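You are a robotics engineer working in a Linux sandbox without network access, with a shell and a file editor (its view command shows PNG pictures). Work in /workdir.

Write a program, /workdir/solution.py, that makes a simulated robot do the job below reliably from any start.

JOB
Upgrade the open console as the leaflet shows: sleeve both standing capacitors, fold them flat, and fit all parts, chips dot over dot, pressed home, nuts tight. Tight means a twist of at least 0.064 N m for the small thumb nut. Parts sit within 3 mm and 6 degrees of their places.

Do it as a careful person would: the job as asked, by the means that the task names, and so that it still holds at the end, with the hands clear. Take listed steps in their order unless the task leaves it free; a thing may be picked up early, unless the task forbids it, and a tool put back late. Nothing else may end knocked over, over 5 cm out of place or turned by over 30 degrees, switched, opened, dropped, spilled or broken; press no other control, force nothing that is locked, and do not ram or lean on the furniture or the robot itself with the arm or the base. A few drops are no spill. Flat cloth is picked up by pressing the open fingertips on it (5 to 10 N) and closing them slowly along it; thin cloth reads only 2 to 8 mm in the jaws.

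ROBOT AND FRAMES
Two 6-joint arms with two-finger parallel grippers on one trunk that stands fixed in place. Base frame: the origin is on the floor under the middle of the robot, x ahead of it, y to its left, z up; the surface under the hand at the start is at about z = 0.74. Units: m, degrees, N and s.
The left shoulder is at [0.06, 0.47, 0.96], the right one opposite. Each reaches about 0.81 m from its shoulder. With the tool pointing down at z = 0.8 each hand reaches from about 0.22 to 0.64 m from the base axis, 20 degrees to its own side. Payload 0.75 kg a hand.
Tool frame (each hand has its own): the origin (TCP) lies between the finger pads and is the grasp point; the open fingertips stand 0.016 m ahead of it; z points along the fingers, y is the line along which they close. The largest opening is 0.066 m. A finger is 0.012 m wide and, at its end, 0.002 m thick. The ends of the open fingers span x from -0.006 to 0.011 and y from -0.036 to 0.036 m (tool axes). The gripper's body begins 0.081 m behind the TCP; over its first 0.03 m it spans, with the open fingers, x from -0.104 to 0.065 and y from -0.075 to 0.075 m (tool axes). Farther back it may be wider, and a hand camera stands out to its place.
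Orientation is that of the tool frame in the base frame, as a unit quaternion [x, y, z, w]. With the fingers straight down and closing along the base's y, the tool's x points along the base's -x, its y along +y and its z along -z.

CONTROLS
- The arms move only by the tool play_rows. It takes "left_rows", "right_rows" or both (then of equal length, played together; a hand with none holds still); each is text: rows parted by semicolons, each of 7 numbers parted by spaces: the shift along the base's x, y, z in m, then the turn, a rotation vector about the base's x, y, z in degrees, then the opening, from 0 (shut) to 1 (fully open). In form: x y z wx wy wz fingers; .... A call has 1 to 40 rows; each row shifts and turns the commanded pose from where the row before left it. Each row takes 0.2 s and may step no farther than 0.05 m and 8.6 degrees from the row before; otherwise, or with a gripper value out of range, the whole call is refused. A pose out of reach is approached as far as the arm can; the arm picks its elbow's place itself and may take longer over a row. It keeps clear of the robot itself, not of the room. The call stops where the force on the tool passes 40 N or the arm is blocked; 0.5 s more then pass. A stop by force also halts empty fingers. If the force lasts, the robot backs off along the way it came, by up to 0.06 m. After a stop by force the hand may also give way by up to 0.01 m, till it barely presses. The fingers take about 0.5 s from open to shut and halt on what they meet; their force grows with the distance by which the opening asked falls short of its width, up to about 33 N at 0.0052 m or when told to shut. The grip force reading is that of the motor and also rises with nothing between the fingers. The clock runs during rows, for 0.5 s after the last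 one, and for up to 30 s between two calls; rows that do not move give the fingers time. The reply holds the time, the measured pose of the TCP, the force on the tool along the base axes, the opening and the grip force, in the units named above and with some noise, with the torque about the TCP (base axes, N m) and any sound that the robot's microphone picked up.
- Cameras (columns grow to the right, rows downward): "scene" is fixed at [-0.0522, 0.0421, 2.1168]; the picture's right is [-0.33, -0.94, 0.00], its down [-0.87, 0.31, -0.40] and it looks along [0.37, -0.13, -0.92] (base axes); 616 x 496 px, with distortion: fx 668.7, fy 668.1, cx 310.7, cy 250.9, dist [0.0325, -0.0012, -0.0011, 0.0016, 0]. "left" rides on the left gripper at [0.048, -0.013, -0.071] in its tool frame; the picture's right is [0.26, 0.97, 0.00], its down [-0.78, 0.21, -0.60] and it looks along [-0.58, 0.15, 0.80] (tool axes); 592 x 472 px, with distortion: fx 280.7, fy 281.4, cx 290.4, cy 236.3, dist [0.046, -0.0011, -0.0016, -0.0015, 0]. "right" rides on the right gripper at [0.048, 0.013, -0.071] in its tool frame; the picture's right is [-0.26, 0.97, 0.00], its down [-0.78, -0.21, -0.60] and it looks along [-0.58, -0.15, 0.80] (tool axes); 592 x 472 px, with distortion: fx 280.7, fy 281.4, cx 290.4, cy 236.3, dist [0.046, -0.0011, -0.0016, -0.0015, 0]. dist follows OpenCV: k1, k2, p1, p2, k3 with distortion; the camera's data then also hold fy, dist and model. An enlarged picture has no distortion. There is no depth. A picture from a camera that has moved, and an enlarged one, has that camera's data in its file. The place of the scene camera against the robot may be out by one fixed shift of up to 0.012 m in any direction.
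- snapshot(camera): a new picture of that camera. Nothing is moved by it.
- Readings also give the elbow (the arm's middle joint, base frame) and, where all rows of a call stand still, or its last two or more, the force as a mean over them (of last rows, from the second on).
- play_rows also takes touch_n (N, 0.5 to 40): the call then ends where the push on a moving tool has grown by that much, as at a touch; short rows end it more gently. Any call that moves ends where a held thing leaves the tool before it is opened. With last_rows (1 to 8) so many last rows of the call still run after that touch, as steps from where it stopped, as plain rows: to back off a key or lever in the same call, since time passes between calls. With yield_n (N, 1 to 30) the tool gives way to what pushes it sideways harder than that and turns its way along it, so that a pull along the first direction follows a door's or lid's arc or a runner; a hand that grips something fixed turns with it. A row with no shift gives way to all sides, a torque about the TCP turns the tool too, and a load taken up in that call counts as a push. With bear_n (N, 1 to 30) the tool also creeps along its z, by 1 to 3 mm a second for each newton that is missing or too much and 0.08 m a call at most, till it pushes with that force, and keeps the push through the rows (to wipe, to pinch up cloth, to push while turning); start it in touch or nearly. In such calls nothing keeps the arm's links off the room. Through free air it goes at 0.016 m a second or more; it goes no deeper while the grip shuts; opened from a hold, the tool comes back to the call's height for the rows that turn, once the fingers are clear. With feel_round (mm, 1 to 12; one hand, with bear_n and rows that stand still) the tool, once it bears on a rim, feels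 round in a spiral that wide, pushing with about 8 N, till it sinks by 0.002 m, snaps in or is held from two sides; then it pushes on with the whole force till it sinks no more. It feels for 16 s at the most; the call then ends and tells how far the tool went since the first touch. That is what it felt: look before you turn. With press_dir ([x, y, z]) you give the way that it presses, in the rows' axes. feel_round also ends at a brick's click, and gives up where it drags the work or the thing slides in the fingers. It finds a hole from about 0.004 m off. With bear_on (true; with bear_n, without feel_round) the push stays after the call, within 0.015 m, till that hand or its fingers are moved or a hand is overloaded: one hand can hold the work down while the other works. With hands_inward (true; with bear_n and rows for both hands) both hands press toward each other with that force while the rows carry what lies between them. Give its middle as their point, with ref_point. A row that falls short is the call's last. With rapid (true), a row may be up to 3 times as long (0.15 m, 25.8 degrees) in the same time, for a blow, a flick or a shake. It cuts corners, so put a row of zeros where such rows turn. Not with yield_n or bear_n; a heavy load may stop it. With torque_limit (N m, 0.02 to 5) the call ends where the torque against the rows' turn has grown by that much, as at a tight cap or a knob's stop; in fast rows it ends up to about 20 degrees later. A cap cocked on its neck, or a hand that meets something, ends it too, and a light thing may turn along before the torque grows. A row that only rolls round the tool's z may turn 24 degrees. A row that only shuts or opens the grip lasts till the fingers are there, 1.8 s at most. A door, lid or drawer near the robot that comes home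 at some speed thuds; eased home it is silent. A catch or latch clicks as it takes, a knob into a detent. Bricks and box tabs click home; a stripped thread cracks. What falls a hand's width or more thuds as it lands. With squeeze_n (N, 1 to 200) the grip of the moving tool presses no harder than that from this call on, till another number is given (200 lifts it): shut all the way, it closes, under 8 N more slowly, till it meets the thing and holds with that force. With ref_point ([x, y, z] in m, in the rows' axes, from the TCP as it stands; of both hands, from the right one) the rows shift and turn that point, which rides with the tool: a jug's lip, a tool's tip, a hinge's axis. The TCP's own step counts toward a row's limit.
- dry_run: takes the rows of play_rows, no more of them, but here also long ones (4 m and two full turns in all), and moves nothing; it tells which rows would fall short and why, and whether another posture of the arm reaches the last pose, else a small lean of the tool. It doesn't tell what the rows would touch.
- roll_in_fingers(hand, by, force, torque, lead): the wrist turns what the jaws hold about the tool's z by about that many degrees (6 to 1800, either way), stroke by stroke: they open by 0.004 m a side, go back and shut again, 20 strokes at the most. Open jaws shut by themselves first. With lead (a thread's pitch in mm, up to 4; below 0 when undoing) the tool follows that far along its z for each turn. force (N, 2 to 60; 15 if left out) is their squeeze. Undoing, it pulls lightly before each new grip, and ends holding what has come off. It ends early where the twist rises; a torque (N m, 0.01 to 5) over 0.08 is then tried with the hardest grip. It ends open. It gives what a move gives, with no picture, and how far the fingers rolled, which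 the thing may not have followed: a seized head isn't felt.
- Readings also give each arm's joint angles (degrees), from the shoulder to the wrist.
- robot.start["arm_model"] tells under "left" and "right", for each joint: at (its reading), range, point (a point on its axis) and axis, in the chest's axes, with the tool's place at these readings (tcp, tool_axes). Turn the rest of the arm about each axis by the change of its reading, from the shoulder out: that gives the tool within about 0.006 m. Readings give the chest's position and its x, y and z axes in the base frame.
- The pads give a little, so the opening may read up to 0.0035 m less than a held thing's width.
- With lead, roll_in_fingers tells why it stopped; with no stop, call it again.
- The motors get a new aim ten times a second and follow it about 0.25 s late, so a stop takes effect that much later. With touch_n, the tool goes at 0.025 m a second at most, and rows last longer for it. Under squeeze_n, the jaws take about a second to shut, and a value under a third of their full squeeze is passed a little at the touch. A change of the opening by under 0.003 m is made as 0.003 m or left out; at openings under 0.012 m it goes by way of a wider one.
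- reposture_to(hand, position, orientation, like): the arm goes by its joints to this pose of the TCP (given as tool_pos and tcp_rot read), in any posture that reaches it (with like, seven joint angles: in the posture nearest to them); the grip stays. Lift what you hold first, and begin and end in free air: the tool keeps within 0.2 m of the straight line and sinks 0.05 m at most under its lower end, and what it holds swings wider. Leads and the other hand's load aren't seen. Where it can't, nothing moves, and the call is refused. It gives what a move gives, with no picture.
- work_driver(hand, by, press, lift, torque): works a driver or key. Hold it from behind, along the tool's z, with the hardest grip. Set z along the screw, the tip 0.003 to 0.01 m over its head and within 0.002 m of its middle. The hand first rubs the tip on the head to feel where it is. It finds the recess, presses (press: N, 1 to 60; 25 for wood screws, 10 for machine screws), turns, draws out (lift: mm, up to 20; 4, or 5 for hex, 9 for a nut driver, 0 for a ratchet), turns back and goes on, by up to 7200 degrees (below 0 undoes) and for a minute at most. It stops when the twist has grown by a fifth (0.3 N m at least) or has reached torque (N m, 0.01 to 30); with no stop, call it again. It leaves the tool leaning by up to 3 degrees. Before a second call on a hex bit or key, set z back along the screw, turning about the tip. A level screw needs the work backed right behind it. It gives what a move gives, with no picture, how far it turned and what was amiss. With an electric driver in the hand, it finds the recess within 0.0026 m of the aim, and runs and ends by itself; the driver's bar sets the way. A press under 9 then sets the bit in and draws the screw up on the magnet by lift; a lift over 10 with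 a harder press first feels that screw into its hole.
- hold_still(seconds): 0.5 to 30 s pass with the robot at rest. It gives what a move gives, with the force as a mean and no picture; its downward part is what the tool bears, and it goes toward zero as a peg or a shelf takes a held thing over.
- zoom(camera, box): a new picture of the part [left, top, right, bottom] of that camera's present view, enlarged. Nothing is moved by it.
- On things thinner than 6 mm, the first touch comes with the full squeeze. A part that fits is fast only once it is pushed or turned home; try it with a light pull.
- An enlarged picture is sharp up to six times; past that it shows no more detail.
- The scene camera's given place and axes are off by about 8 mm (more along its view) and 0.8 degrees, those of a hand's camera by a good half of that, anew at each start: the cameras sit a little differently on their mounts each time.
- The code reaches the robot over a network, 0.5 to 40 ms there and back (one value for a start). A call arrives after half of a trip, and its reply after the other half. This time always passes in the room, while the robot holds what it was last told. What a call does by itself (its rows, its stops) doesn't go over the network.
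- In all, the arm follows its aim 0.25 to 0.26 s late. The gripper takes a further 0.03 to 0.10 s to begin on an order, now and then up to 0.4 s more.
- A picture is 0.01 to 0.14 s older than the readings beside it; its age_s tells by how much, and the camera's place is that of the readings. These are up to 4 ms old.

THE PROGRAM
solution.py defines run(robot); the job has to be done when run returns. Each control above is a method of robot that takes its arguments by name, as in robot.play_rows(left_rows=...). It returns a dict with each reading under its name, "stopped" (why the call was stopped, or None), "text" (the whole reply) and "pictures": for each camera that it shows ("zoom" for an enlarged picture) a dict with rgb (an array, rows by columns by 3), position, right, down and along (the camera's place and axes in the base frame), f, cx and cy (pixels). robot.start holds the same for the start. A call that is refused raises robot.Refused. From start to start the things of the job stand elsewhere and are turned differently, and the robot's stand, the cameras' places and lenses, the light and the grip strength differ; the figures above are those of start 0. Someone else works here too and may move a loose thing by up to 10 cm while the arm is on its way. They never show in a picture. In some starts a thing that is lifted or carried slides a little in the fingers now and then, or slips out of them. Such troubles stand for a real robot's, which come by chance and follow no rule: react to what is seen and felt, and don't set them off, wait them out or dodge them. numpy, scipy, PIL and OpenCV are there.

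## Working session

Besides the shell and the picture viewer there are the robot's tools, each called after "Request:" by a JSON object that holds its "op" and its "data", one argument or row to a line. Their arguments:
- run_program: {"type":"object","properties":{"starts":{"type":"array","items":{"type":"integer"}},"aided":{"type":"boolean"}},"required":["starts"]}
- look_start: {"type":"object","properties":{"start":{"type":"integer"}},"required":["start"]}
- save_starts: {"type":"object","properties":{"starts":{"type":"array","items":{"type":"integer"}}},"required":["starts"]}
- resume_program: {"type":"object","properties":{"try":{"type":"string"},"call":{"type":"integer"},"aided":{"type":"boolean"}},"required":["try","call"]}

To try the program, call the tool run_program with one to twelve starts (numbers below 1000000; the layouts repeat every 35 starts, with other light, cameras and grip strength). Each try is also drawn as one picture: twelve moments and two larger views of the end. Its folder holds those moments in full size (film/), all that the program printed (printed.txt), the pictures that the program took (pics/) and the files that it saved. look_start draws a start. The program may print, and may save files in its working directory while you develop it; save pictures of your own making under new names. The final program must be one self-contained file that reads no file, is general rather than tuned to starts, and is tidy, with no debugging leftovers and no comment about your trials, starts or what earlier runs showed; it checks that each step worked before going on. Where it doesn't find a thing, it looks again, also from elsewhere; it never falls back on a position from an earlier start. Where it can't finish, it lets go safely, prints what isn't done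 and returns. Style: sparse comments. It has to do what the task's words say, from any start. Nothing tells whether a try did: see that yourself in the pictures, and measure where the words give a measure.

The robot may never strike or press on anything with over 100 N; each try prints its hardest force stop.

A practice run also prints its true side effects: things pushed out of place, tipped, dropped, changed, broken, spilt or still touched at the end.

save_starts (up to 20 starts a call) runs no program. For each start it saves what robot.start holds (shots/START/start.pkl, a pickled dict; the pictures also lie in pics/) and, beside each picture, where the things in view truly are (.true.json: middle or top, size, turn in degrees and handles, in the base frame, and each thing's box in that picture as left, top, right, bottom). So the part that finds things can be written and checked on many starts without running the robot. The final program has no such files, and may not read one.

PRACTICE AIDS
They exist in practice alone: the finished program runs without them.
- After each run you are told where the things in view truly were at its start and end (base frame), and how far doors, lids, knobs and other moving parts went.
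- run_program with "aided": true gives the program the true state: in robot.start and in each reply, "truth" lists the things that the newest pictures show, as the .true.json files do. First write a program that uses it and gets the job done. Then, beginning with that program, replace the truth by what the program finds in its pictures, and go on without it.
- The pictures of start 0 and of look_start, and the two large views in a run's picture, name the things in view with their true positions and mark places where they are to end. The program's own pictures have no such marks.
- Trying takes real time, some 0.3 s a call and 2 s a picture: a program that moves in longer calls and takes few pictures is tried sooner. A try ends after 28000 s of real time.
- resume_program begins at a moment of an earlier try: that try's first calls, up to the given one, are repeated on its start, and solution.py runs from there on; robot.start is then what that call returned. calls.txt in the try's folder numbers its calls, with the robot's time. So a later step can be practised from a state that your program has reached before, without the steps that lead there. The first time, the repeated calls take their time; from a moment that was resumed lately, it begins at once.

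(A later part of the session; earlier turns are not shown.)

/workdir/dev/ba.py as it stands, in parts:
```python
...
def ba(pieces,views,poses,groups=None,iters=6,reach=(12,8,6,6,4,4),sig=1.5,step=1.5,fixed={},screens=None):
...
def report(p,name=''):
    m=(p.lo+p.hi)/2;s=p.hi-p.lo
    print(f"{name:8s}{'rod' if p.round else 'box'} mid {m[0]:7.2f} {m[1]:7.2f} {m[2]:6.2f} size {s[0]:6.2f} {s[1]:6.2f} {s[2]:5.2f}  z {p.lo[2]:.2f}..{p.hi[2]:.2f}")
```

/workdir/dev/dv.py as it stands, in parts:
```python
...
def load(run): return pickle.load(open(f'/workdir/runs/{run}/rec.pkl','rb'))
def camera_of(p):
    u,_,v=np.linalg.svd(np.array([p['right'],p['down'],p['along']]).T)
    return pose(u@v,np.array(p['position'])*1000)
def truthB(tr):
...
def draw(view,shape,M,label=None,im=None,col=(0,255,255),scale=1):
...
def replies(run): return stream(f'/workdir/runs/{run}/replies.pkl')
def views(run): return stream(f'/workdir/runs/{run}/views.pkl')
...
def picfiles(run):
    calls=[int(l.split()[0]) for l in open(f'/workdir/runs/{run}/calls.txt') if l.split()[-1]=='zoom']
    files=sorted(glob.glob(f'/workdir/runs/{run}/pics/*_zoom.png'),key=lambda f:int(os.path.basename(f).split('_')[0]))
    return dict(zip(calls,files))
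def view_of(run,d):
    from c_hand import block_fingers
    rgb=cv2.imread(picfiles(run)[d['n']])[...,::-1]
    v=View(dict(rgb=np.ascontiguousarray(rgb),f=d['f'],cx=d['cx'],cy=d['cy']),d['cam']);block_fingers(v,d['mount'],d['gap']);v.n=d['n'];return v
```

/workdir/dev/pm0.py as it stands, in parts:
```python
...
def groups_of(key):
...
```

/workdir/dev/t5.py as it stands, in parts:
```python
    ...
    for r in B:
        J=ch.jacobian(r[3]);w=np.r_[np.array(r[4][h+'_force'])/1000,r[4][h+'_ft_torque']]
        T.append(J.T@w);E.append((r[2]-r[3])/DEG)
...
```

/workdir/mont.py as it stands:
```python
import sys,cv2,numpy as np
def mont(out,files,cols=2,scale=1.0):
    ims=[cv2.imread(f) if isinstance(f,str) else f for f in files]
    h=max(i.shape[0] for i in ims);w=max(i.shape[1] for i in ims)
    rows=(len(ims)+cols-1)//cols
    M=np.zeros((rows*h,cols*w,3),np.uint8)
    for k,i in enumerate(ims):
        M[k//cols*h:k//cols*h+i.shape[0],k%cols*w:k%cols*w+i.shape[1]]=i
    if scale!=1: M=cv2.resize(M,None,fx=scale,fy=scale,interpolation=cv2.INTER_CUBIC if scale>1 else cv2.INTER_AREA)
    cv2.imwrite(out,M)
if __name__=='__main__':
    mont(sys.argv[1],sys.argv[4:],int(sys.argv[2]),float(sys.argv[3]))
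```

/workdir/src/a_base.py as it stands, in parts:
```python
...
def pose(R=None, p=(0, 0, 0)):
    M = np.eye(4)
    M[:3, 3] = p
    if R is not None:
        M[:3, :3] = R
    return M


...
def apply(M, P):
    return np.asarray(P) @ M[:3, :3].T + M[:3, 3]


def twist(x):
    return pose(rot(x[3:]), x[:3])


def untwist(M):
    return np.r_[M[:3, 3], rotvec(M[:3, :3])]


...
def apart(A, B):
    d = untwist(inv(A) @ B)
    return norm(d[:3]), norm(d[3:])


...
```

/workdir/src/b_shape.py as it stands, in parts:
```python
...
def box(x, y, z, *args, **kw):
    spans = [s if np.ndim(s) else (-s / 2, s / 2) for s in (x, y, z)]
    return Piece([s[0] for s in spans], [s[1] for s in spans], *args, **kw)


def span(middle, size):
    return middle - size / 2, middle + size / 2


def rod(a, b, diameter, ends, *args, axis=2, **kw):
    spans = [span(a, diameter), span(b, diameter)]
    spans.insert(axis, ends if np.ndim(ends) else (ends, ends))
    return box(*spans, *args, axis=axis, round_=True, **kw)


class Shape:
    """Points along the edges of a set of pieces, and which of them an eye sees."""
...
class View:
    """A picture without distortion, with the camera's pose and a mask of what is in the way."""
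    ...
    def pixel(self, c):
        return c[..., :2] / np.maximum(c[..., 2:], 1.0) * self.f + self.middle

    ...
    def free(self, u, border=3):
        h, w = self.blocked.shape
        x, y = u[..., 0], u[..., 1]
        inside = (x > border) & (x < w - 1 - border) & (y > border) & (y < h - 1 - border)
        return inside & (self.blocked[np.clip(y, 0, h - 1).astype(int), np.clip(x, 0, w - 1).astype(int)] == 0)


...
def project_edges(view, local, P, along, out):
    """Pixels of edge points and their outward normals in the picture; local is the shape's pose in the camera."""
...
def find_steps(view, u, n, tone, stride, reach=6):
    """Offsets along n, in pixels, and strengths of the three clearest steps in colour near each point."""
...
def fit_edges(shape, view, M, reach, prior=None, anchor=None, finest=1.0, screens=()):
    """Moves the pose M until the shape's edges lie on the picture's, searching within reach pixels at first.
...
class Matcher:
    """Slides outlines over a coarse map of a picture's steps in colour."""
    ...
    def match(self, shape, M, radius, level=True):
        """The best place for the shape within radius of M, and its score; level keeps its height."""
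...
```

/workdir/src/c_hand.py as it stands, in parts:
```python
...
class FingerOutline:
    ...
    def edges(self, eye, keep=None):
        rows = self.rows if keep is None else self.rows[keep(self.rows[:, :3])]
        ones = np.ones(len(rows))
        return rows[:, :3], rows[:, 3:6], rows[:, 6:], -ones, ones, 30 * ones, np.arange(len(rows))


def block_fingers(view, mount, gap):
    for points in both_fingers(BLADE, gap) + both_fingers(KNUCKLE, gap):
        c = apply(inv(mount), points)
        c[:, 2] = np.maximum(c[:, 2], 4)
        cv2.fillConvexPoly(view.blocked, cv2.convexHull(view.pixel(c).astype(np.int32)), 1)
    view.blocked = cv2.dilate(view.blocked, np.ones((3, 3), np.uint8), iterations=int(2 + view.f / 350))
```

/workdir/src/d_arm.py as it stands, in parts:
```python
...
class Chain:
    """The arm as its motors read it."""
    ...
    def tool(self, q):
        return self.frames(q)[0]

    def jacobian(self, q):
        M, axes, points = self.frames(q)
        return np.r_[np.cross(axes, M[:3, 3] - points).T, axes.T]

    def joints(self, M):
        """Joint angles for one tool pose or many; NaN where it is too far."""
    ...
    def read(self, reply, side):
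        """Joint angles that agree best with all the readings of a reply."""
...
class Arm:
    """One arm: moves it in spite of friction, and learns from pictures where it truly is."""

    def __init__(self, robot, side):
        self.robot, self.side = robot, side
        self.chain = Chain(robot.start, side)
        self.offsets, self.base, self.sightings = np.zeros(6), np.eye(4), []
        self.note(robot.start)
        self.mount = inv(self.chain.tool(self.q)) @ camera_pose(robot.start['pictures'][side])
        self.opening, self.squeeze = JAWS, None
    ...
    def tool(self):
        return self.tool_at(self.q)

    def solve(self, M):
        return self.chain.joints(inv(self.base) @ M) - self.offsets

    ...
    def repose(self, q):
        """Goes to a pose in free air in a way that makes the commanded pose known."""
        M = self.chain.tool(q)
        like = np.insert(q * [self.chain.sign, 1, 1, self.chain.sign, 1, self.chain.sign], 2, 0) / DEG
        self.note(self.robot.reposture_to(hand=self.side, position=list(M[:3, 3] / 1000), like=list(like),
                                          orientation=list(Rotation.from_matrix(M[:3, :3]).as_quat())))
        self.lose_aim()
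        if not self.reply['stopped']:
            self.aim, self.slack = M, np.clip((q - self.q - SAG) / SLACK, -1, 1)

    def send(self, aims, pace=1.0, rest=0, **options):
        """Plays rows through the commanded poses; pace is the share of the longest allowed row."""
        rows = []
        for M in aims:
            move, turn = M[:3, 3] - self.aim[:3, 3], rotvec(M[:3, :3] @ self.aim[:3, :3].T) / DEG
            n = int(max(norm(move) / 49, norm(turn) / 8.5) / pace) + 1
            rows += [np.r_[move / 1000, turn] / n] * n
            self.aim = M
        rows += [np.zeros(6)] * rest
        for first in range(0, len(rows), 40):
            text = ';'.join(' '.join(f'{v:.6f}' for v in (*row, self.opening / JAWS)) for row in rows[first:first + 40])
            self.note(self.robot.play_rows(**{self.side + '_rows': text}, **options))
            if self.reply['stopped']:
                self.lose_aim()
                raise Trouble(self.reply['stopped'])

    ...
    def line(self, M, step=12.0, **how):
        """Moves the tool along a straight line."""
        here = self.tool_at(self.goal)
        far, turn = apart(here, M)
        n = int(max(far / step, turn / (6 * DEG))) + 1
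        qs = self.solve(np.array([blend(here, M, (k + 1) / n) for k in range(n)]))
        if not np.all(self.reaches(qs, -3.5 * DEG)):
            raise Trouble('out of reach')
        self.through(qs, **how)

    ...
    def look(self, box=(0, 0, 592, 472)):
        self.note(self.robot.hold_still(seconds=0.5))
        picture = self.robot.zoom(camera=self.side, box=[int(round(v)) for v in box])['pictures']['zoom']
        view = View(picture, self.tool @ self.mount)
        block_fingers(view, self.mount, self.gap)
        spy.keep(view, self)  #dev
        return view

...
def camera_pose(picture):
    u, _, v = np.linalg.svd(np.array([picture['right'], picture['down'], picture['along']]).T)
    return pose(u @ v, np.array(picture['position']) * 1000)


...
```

View /workdir/tmp/a.png

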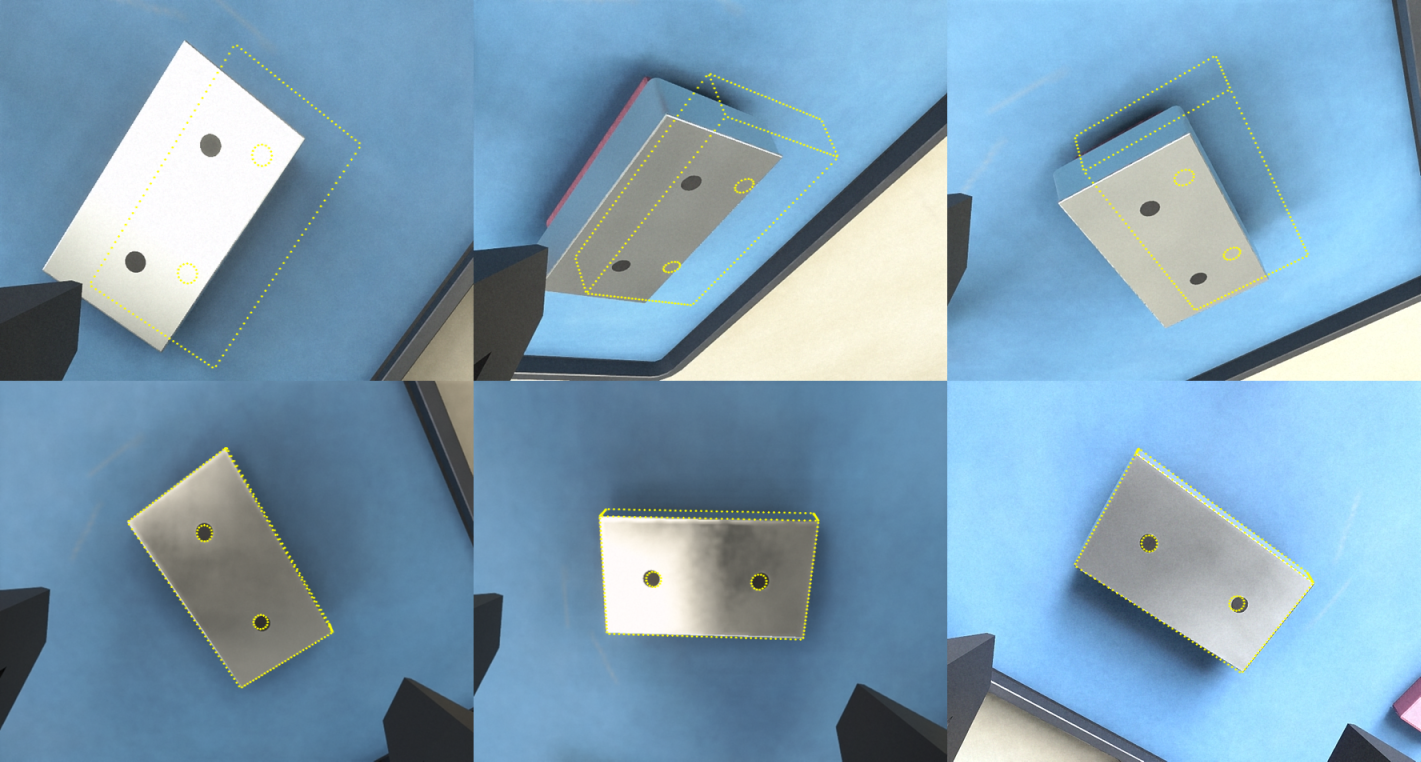

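```bash
cd /workdir/dev; cat > t9.py <<'E'
from pm0 import *
D=[(View(d['pic'],d['cam']),d['thing']) for d in pickle.load(open('/workdir/tmp/parts.pkl','rb')) if 'lid' in d['thing']['name']]
for t,*vs in groups_of('lid'): D+=[(v,t) for v in vs]
P=[box(29,53,(0,10),0),rod(0,-14,4.2,10.05,-1),rod(0,14,4.2,10.05,-1)];S=Shape(P,1.)
VS=[];PS=[]
for v,t in D:
    X=pose(rot(EZ,t['yaw']*DEG),np.array(t['centre'])*1000-[0,0,5])
    X=Matcher(v,3).match(S,X,14)[1];f=fit_edges(S,v,X,8);print(f.score,f.pose[:3,3],t['centre']);VS.append(v);PS.append(f.pose)
ba(P,VS,PS,None,6,(6,6,5,4,4,4),step=1.,fixed={0:[0,1,2,4]})
for p in P: report(p)
print([X[2,3].round(1) for X in PS])
E
python3 t9.py; sed -n 1,12p /workdir/runs/007_start5/log.txt; grep -E "calibrated|mount" /workdir/runs/007_start*/log.txt
```

```text
0.8658199919158982 [519.29 194.94 752.64] [0.52, 0.195, 0.757]
0.7327730752142125 [520.02 194.93 751.96] [0.52, 0.195, 0.757]
0.6678114693455546 [517.89 247.22 749.45] [0.52, 0.245, 0.757]
0.6348635336336299 [518.91 244.83 749.76] [0.52, 0.245, 0.757]
0.8705306393004545 [531.39 236.68 751.07] [0.52, 0.245, 0.757]
0.642913420399025 [530.66 235.76 750.95] [0.52, 0.245, 0.757]
0.33297100716062106 [518.57 237.64 752.44] [0.52, 0.245, 0.757]
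it 0 score 0.675 0.33
it 1 score 0.711 0.34
it 2 score 0.712 0.34
it 3 score 0.714 0.33
it 4 score 0.717 0.34
it 5 score 0.716 0.34
        box mid    0.00    0.00   5.00 size  29.35  53.00  9.64  z 0.18..9.82
        rod mid   -0.12  -14.07   9.92 size   4.22   4.22  0.00  z 9.92..9.92
        rod mid   -0.13   13.85   9.86 size   4.23   4.23  0.00  z 9.86..9.86
[np.float64(752.2), np.float64(751.9), np.float64(750.0), np.float64(749.9), np.float64(750.5), np.float64(751.0), np.float64(751.6)]
[8 8s] mount True [ 50.03  12.77 -74.04]
[14 12s] mount True [ 47.6  -15.44 -72.79]
[17 21s] find [np.float64(0.26007891774642794), np.float64(0.22625354599754147), np.float64(0.6162355542215061), np.float64(0.616610136648218)] 1642.32
[20 30s] cal 0.66 1826.22 [-0.5   1.26 -0.71  0.32 -0.9  -0.5 ]
[24 41s] cal 0.72 1001.21 [-1.35 -1.03 -0.1  -0.33  0.06  0.04]
[28 52s] cal 0.78 772.91 [-0.85 -0.03  0.64 -0.06  0.41  0.12]
[31 58s] cal 0.78 935.71 [-0.4   0.41  0.43 -0.08  0.27 -0.03]
[35 74s] cal 0.75 1396.23 [ 0.48  0.11 -0.24 -0.13 -0.16  0.03]
[39 88s] cal 0.75 997.64 [-0.14  0.43  0.27  0.07  0.09 -0.06]
[39 88s] calibrated right [ 0.17  0.16  0.14 -3.9  -0.1   1.15] [ 0.    0.   -0.79 -0.   -0.   -0.  ] [479.95 -57.15 745.    -0.    -0.    -1.59]
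[136 335s] desc 22 [-3.6  -4.86  1.27] [-1.66  1.12 -0.73] [ 0.11  1.5   0.66  0.5  -1.5  -1.5 ]
[137 336s] desc 20 [-1.25 -1.44  2.17] [-1.15  0.94 -0.41] [ 0.12  1.5   0.31  0.51 -1.5  -1.5 ]
/workdir/runs/007_start1/log.txt:[8 7s] mount True [ 45.45  15.06 -69.77]
/workdir/runs/007_start1/log.txt:[14 12s] mount True [ 51.31 -11.62 -73.97]
/workdir/runs/007_start1/log.txt:[38 86s] calibrated right [-0.19  0.13 -0.64  4.23  0.53 -0.92] [ 0.   0.   0.4  0.   0.  -0. ] [469.72 -40.91 745.     0.     0.    -1.55]
/workdir/runs/007_start5/log.txt:[8 8s] mount True [ 50.03  12.77 -74.04]
/workdir/runs/007_start5/log.txt:[14 12s] mount True [ 47.6  -15.44 -72.79]
/workdir/runs/007_start5/log.txt:[39 88s] calibrated right [ 0.17  0.16  0.14 -3.9  -0.1   1.15] [ 0.    0.   -0.79 -0.   -0.   -0.  ] [479.95 -57.15 745.    -0.    -0.    -1.59]
/workdir/runs/007_start5/log.txt:[205 479s] calibrated left [-0.02  0.25 -0.19  1.3   1.48  0.61] [ 7.38  2.94  0.08  0.    0.   -0.03] [479.95 -57.15 745.    -0.    -0.    -1.59]
/workdir/runs/007_start6/log.txt:[8 8s] mount True [ 49.36  13.19 -73.75]
/workdir/runs/007_start6/log.txt:[14 13s] mount True [ 49.78 -10.43 -73.2 ]
/workdir/runs/007_start6/log.txt:[36 82s] calibrated right [ 0.12  0.34 -0.41 -2.79 -0.48  0.38] [ 0.    0.   -0.12 -0.    0.    0.  ] [ 482.69 -106.72  745.     -0.     -0.     -1.58]
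/workdir/runs/007_start7/log.txt:[8 8s] mount True [ 42.31   4.29 -67.93]
/workdir/runs/007_start7/log.txt:[14 12s] mount False [ 49.46 -13.35 -71.08]
/workdir/runs/007_start7/log.txt:[37 82s] calibrated right [ 0.14  0.28 -0.19 -2.32  0.55  3.  ] [ 0.   0.   0.3 -0.   0.   0. ] [477.96 -54.63 745.    -0.    -0.    -1.58]
/workdir/runs/007_start9/log.txt:[8 7s] mount True [ 52.01  13.82 -72.7 ]
/workdir/runs/007_start9/log.txt:[14 12s] mount True [ 46.57 -12.61 -68.18]
/workdir/runs/007_start9/log.txt:[37 84s] calibrated right [-0.24  0.09  0.09  3.9   1.9  -4.22] [ 0.    0.    0.55 -0.   -0.   -0.  ] [459.56 -38.41 745.     0.     0.    -1.55]
```

```bash
cd /workdir/dev; cat > t9.py <<'E'
from dv import *
ims=[]
for run in('007_start7','007_start9'):
    ims+=[cv2.imread(picfiles(run)[n]) for n in(5,8,11,14)]
mont('/workdir/tmp/a.png',ims,4,.6)
E
python3 t9.py
```

```text
(no output)
```

View /workdir/tmp/a.png

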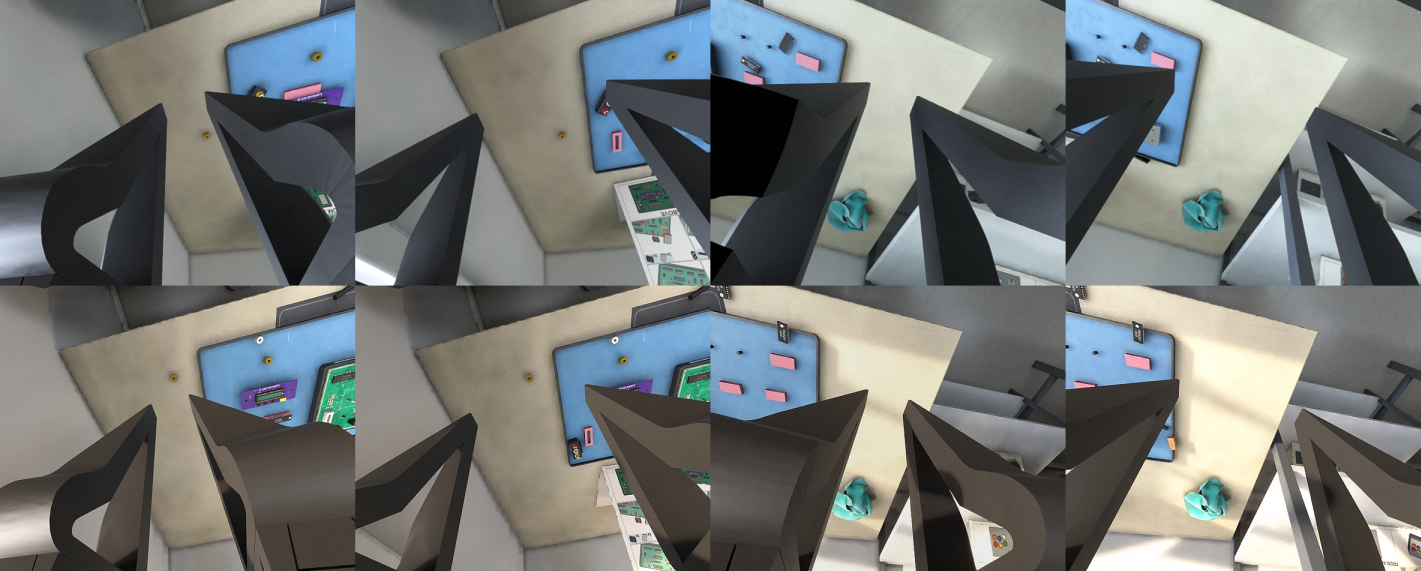

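```bash
cd /workdir/dev; cat > t6.py <<'E'
from dv import *
from d_arm import *
start=pickle.load(open('/workdir/shots/5/start.pkl','rb'))
ch={s:Chain(start,s) for s in('left','right')}
E_=[];T=[];Q=[]
for run in ('007_start5','007_start7','007_start1','007_start6','007_start9'):
  R=replies(run);aim={};ok={}
  for n,name,kw,r in R[1:]:
    if name=='reposture_to':
        s=kw['hand'];aim[s]=pose(Ro.from_quat(kw['orientation']).as_matrix(),np.array(kw['position'])*1000);ok[s]=True
    elif name=='play_rows':
        s='left' if 'left_rows' in kw else 'right'
        rows=np.array([[float(v) for v in x.split()] for x in kw[s+'_rows'].split(';')])
        for w in rows: aim[s]=pose(rot(w[3:6]*DEG)@aim[s][:3,:3],aim[s][:3,3]+w[:3]*1000)
        if r['stopped'] or 'out of reach' in r['text']: ok[s]=False
    elif name=='hold_still' and ok.get(s):
        q=ch[s].read(r,s);qa=ch[s].joints(aim[s]);J=ch[s].jacobian(q).copy();J[:3]/=1000
        F=np.r_[r.get(s+'_mean force',r[s+'_force']),r[s+'_ft_torque']]
        E_.append(qa-q);T.append(J.T@F);Q.append(q)
E_=np.array(E_);T=np.array(T);Q=np.array(Q);print(len(T))
for j in range(6):
    A=np.c_[T[:,j],np.ones(len(T))];c=np.linalg.lstsq(A,E_[:,j]/DEG,rcond=None)[0]
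    print(j,'deg/Nm, off',c,'res',np.std(E_[:,j]/DEG-A@c).round(3),'T pct',np.percentile(T[:,j],[2,10,50,90,98]))
for j in (1,2):
    g=np.c_[np.sin(Q[:,1]+.196),np.sin(Q[:,1]+Q[:,2])]
    A=np.c_[T[:,j],g,np.ones(len(T))];c=np.linalg.lstsq(A,E_[:,j]/DEG,rcond=None)[0];print(c,np.std(E_[:,j]/DEG-A@c))
o=np.argsort(T[:,1]);print(np.c_[T[o,1],E_[o,1]/DEG,Q[o,1]/DEG][::5])
E
python3 t6.py
```

```text
164
0 deg/Nm, off [-0.03 -0.01] res 0.131 T pct [-1.29 -0.7   0.05  0.64  1.07]
1 deg/Nm, off [-0.04 -0.73] res 0.792 T pct [-2.02 -1.54  0.1   1.94  2.49]
2 deg/Nm, off [-0.1  -0.38] res 0.396 T pct [-3.89 -2.76  0.43  4.17  4.86]
3 deg/Nm, off [-0.35 -0.04] res 0.253 T pct [-0.31 -0.2   0.    0.22  0.32]
4 deg/Nm, off [ 0.02 -0.06] res 0.294 T pct [-3.59 -1.58  0.71  3.42  4.05]
5 deg/Nm, off [-2.41  0.02] res 0.274 T pct [-0.07 -0.04 -0.    0.04  0.07]
[-0.05  0.7  -0.23 -0.92] 0.7555925222044715
[-0.08 -0.25 -0.51  0.21] 0.38742598568230957
[[ -2.24  -0.19  36.72]
 [ -1.93  -0.25  20.81]
 [ -1.71  -0.28  27.37]
 [ -1.61   0.08  16.76]
 [ -1.47  -3.22  39.62]
 [ -1.33  -0.21  28.81]
 [ -1.02  -0.35  19.39]
 [ -0.89  -0.34  39.79]
 [ -0.73  -0.41  34.16]
 [ -0.54  -0.37  31.37]
 [ -0.29  -0.6   28.59]
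 [ -0.22  -0.34  30.74]
 [ -0.15  -2.55  39.55]
 [ -0.07  -0.27  40.4 ]
 [ -0.03  -2.59  34.48]
 [  0.03  -1.46  -6.15]
 [  0.08  -1.16 -22.53]
 [  0.11  -0.16  28.27]
 [  0.17  -0.31  39.61]
 [  0.19  -1.2  -20.97]
 [  0.33  -2.72  39.57]
 [  0.55  -0.33  29.77]
 [  0.68  -0.33  40.15]
 [  0.79  -0.52  35.5 ]
 [  0.9   -0.18  20.41]
 [  1.    -2.78  39.88]
 [  1.13  -0.06  22.89]
 [  1.22  -0.21  24.21]
 [  1.58  -0.64  43.38]
 [  1.9   -0.69  41.31]
 [  2.12  -0.74  56.04]
 [  2.23  -0.35  41.4 ]
 [  2.52  -0.28  40.44]]
```

```bash
cd /workdir/dev; cat > t6.py <<'E'
from dv import *
from d_arm import *
start=pickle.load(open('/workdir/shots/5/start.pkl','rb'))
ch={s:Chain(start,s) for s in('left','right')}
R=replies('007_start5');D=[];C=[]
print({k:v for k,v in R[17][3].items() if k not in('truth',)})
for i,(n,name,kw,r) in enumerate(R):
    if name=='hold_still' and R[i-1][1]=='play_rows':
        s='left' if 'left_rows' in R[i-1][2] else 'right'
        A=ch[s].tool(ch[s].read(R[i-1][3],s));B=ch[s].tool(ch[s].read(r,s));D.append(apart(A,B))
        if s=='right': C.append(untwist(inv(B)@camera_pose(R[i+1][3]['pictures']['zoom'])))
D=np.array(D)/[1,DEG];print(np.percentile(D,[10,50,90,99],axis=0));print(np.std(C,0)/[1,1,1,DEG,DEG,DEG])
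E
python3 t6.py
```

```text
{'stopped': None, 'text': '1.04 times; it has an f, cx and cy of its own', '1.04 times; it has an f, cx and cy of its own': '', 'pictures': {'zoom': {'position': array([ 0.38, -0.09,  1.13]), 'right': array([0.26, 0.95, 0.16]), 'down': array([ 0.78, -0.31,  0.55]), 'along': array([ 0.58, -0.02, -0.82]), 'f': 292.4, 'cx': 289.6, 'cy': 237.4, 'age_s': 0.08}}}
[[0.11 0.02]
 [0.23 0.04]
 [0.46 0.1 ]
 [0.74 0.16]]
[0.73 0.44 0.33 0.05 0.05 0.04]
```

```bash
cd /workdir/dev; cat mos.py; cat > t9.py <<'E'
from dv import *
D=pickle.load(open('/workdir/tmp/survey.pkl','rb'));print(D[0].keys());print([ (d.get('run'),d.get('start')) for d in D[:3]])
V=views('007_start5');ims=[view_of('007_start5',a).rgb[...,::-1] for a,b in zip(V,V[1:]) if b.get('tag') in('survey','leaflet')]
mont('/workdir/tmp/a.png',ims,5,.5)
E
python3 t9.py
```

```text
from dv import *
from c_hand import *
S=pickle.load(open('tmp/survey.pkl','rb'));ims=[]
xs=np.arange(740,200,-1.);ys=np.arange(440,-600,-1.)
G=np.stack(np.broadcast_arrays(xs[:,None],ys[None],745.),-1)
for s in (0,4,16,10):
    acc=np.zeros(G.shape);best=np.zeros(G.shape[:2])
    for d in S:
        if d['s']!=s: continue
        v=View(d['pic'],d['cam']);block_fingers(v,d['mount'],66);u=v.project(G)
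        w=v.free(u)*unit(v.camera[:3,3]-G)[...,2]
        k=w>best;acc[k]=sample(v.rgb,u)[k];best[k]=w[k]
    im=acc[...,::-1].astype(np.uint8).copy()
    for x in range(200,741,100): cv2.putText(im,str(x),(0,int(740-x)+4),0,.4,(0,255,255));cv2.line(im,(25,740-x),(35,740-x),(0,255,255))
    for y in range(-500,401,100): cv2.putText(im,str(y),(440-y,12),0,.4,(0,255,255));cv2.line(im,(440-y,0),(440-y,20),(0,255,255))
    ims.append(im)
mont('tmp/a.png',ims,2,.9)
dict_keys(['s', 'h', 'pic', 'cam', 'mount', 'thing', 'things'])
[(None, None), (None, None), (None, None)]
```

View /workdir/tmp/a.png

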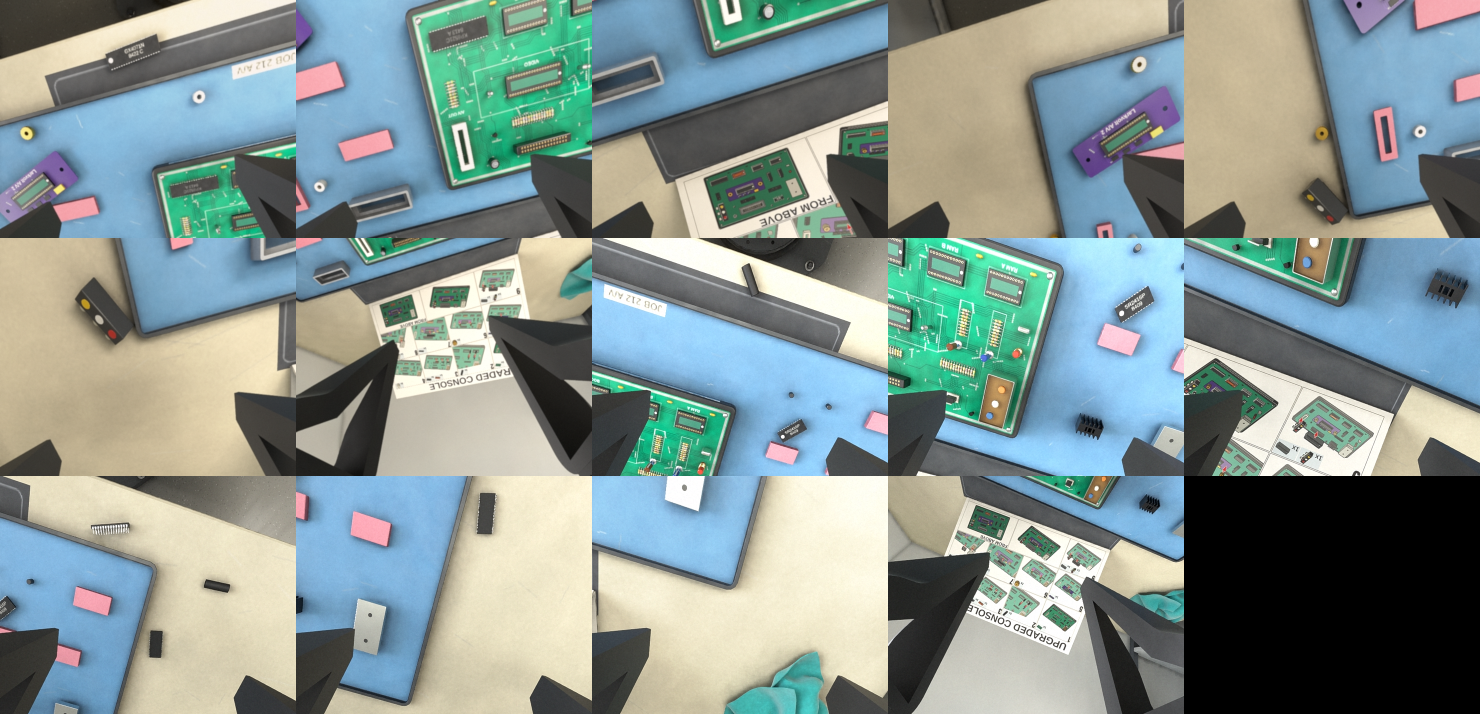

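```bash
cd /workdir/dev; cat > tray0.py <<'E'
from dv import *
from ba import report
from c_hand import block_fingers
D=pickle.load(open('/workdir/tmp/survey.pkl','rb'))
def mk(d):
    v=View(d['pic'],d['cam']);block_fingers(v,d['mount'],66);return v
P=[box(span(s*147,6),700,(-5,4),-1) for s in(-1,1)]+[box(280,span(s*357,6),(-5,4),-1) for s in(-1,1)]
P+=[box(span(x,a),span(y,b),(0,7),1) for x,y,a,b in((-25,280,20,35),(-25,200,20,35),(-95,300,20,40),(65,295,48,24),(35,-205,20,55),(-35,-235,24,64),(60,-305,46,14))]
P+=[rod(-95,230,5.5,(0,9),-1),rod(-95,185,5.5,(0,9),-1)]
G={}
for d in D: G.setdefault(d['s'],[]).append(mk(d))
G={s:G[s] for s in(0,4,6,10,16)}
X={}
S=Shape(P,4)
for s,vs in G.items():
    t=[t for d in D if d['s']==s for t in d['things'] if 'lid' in t['name']][0];X[s]=pose(None,np.r_[np.array(t['centre'][:2])*1000-[65,295],745])
for it,reach in enumerate((14,10,8,6,4,3,3,2.5,2.5)):
    S=Shape(P,4);n=6*len(P);H=np.zeros((n,n));b=np.zeros(n);mid=np.array([(p.lo+p.hi)/2 for p in P]);sz=np.array([p.hi-p.lo for p in P])
    for s,vs in G.items():
        A=np.diag([1e-3,1e-3,10,1e7,1e7,10.]);B=np.zeros((6,n));g=np.zeros(6)
        for v in vs:
            L=inv(v.camera)@X[s]
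            Q,al,out,tone,w,size,own=S.edges(inv(L)[:3,3],lambda P:v.free(v.pixel(apply(L,P)))&(apply(L,P)[:,2]>50))
            if len(Q)<8: continue
            c,u,nn=project_edges(v,L,Q,al,out)
            off,st=find_steps(v,u,nn,tone,max(1,reach/6));ww=st*np.exp(-.5*(off/(reach/2))**2);t=ww.sum(1)+1e-9
            r=(ww*off).sum(1)/t;tr=w*t/(t+.15)/4
            pull=np.c_[nn,-np.sum(nn*c[:,:2],1)/c[:,2]]*v.f/c[:,2:]@L[:3,:3];Jp=np.c_[pull,np.cross(Q,pull)]
            Js=pull*(Q-mid[own])/sz[own];J=np.zeros((len(Q),n))
            for d in range(3): J[np.arange(len(Q)),6*own+d]=pull[:,d];J[np.arange(len(Q)),6*own+3+d]=Js[:,d]
            A+=Jp.T*tr@Jp;B+=Jp.T*tr@J;g+=Jp.T@(tr*r);H+=J.T*tr@J;b+=J.T@(tr*r)
        K=np.linalg.solve(A,B);H-=B.T@K;b-=K.T@g;X[s]=X[s]@twist(np.linalg.solve(A,g))
    if it>1:
        x=np.linalg.solve(H+np.eye(n)*.5,b).reshape(-1,6)
        for p,m,z,d in zip(P,mid,sz,x):
            if p.round: d[3]=d[4]=(d[3]+d[4])/2
            z=np.maximum(z+d[3:],.5);p.lo=m+d[:3]-z/2;p.hi=m+d[:3]+z/2
for p in P: report(p)
for s in X: print(s,untwist(X[s])/[1,1,1,DEG,DEG,DEG])
S=Shape(P,4);mont('/workdir/tmp/a.png',[draw(v,S,X[4]) for v in G[4][:12]],4,.6)
E
OMP_NUM_THREADS=1 python3 tray0.py
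```

```text
        box mid -147.71    1.78  -0.64 size   4.13 705.38  7.15  z -4.22..2.93
        box mid  147.33   -0.69  -0.91 size   4.59 703.49  5.72  z -3.77..1.95
        box mid    0.15 -357.35  -0.01 size 283.44   4.48  6.35  z -3.19..3.16
        box mid    1.53  357.52  -1.41 size 288.30   4.71  6.41  z -4.62..1.80
        box mid  -25.06  279.68   4.03 size  19.70  35.58  0.50  z 3.78..4.28
        box mid  -25.15  199.86   3.97 size  19.67  35.60  0.50  z 3.72..4.22
        box mid  -95.03  299.62   3.94 size  19.67  39.69  0.50  z 3.69..4.19
        box mid   64.78  294.81  11.39 size  53.22  29.73  0.50  z 11.14..11.64
        box mid   34.72 -205.02   4.31 size  19.61  55.73  0.76  z 3.93..4.69
        box mid  -35.29 -234.98   2.93 size  20.90  59.35  7.01  z -0.58..6.43
        box mid   59.80 -304.99   4.09 size  52.00  18.04  0.50  z 3.84..4.34
        rod mid  -95.06  229.92   0.90 size   5.16   5.16  7.57  z -2.88..4.69
        rod mid  -95.01  184.83   1.73 size   5.26   5.26  7.26  z -1.90..5.36
0 [455.24 -50.44 749.07   0.18   0.01  -0.05]
4 [456.89 -99.88 748.56   0.06   0.14   0.35]
6 [454.53 -99.32 748.7   -0.14  -0.07   0.3 ]
10 [504.34 -49.57 748.33  -0.02  -0.07   0.01]
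16 [469.88 -63.02 747.89   0.08   0.11   0.34]
```

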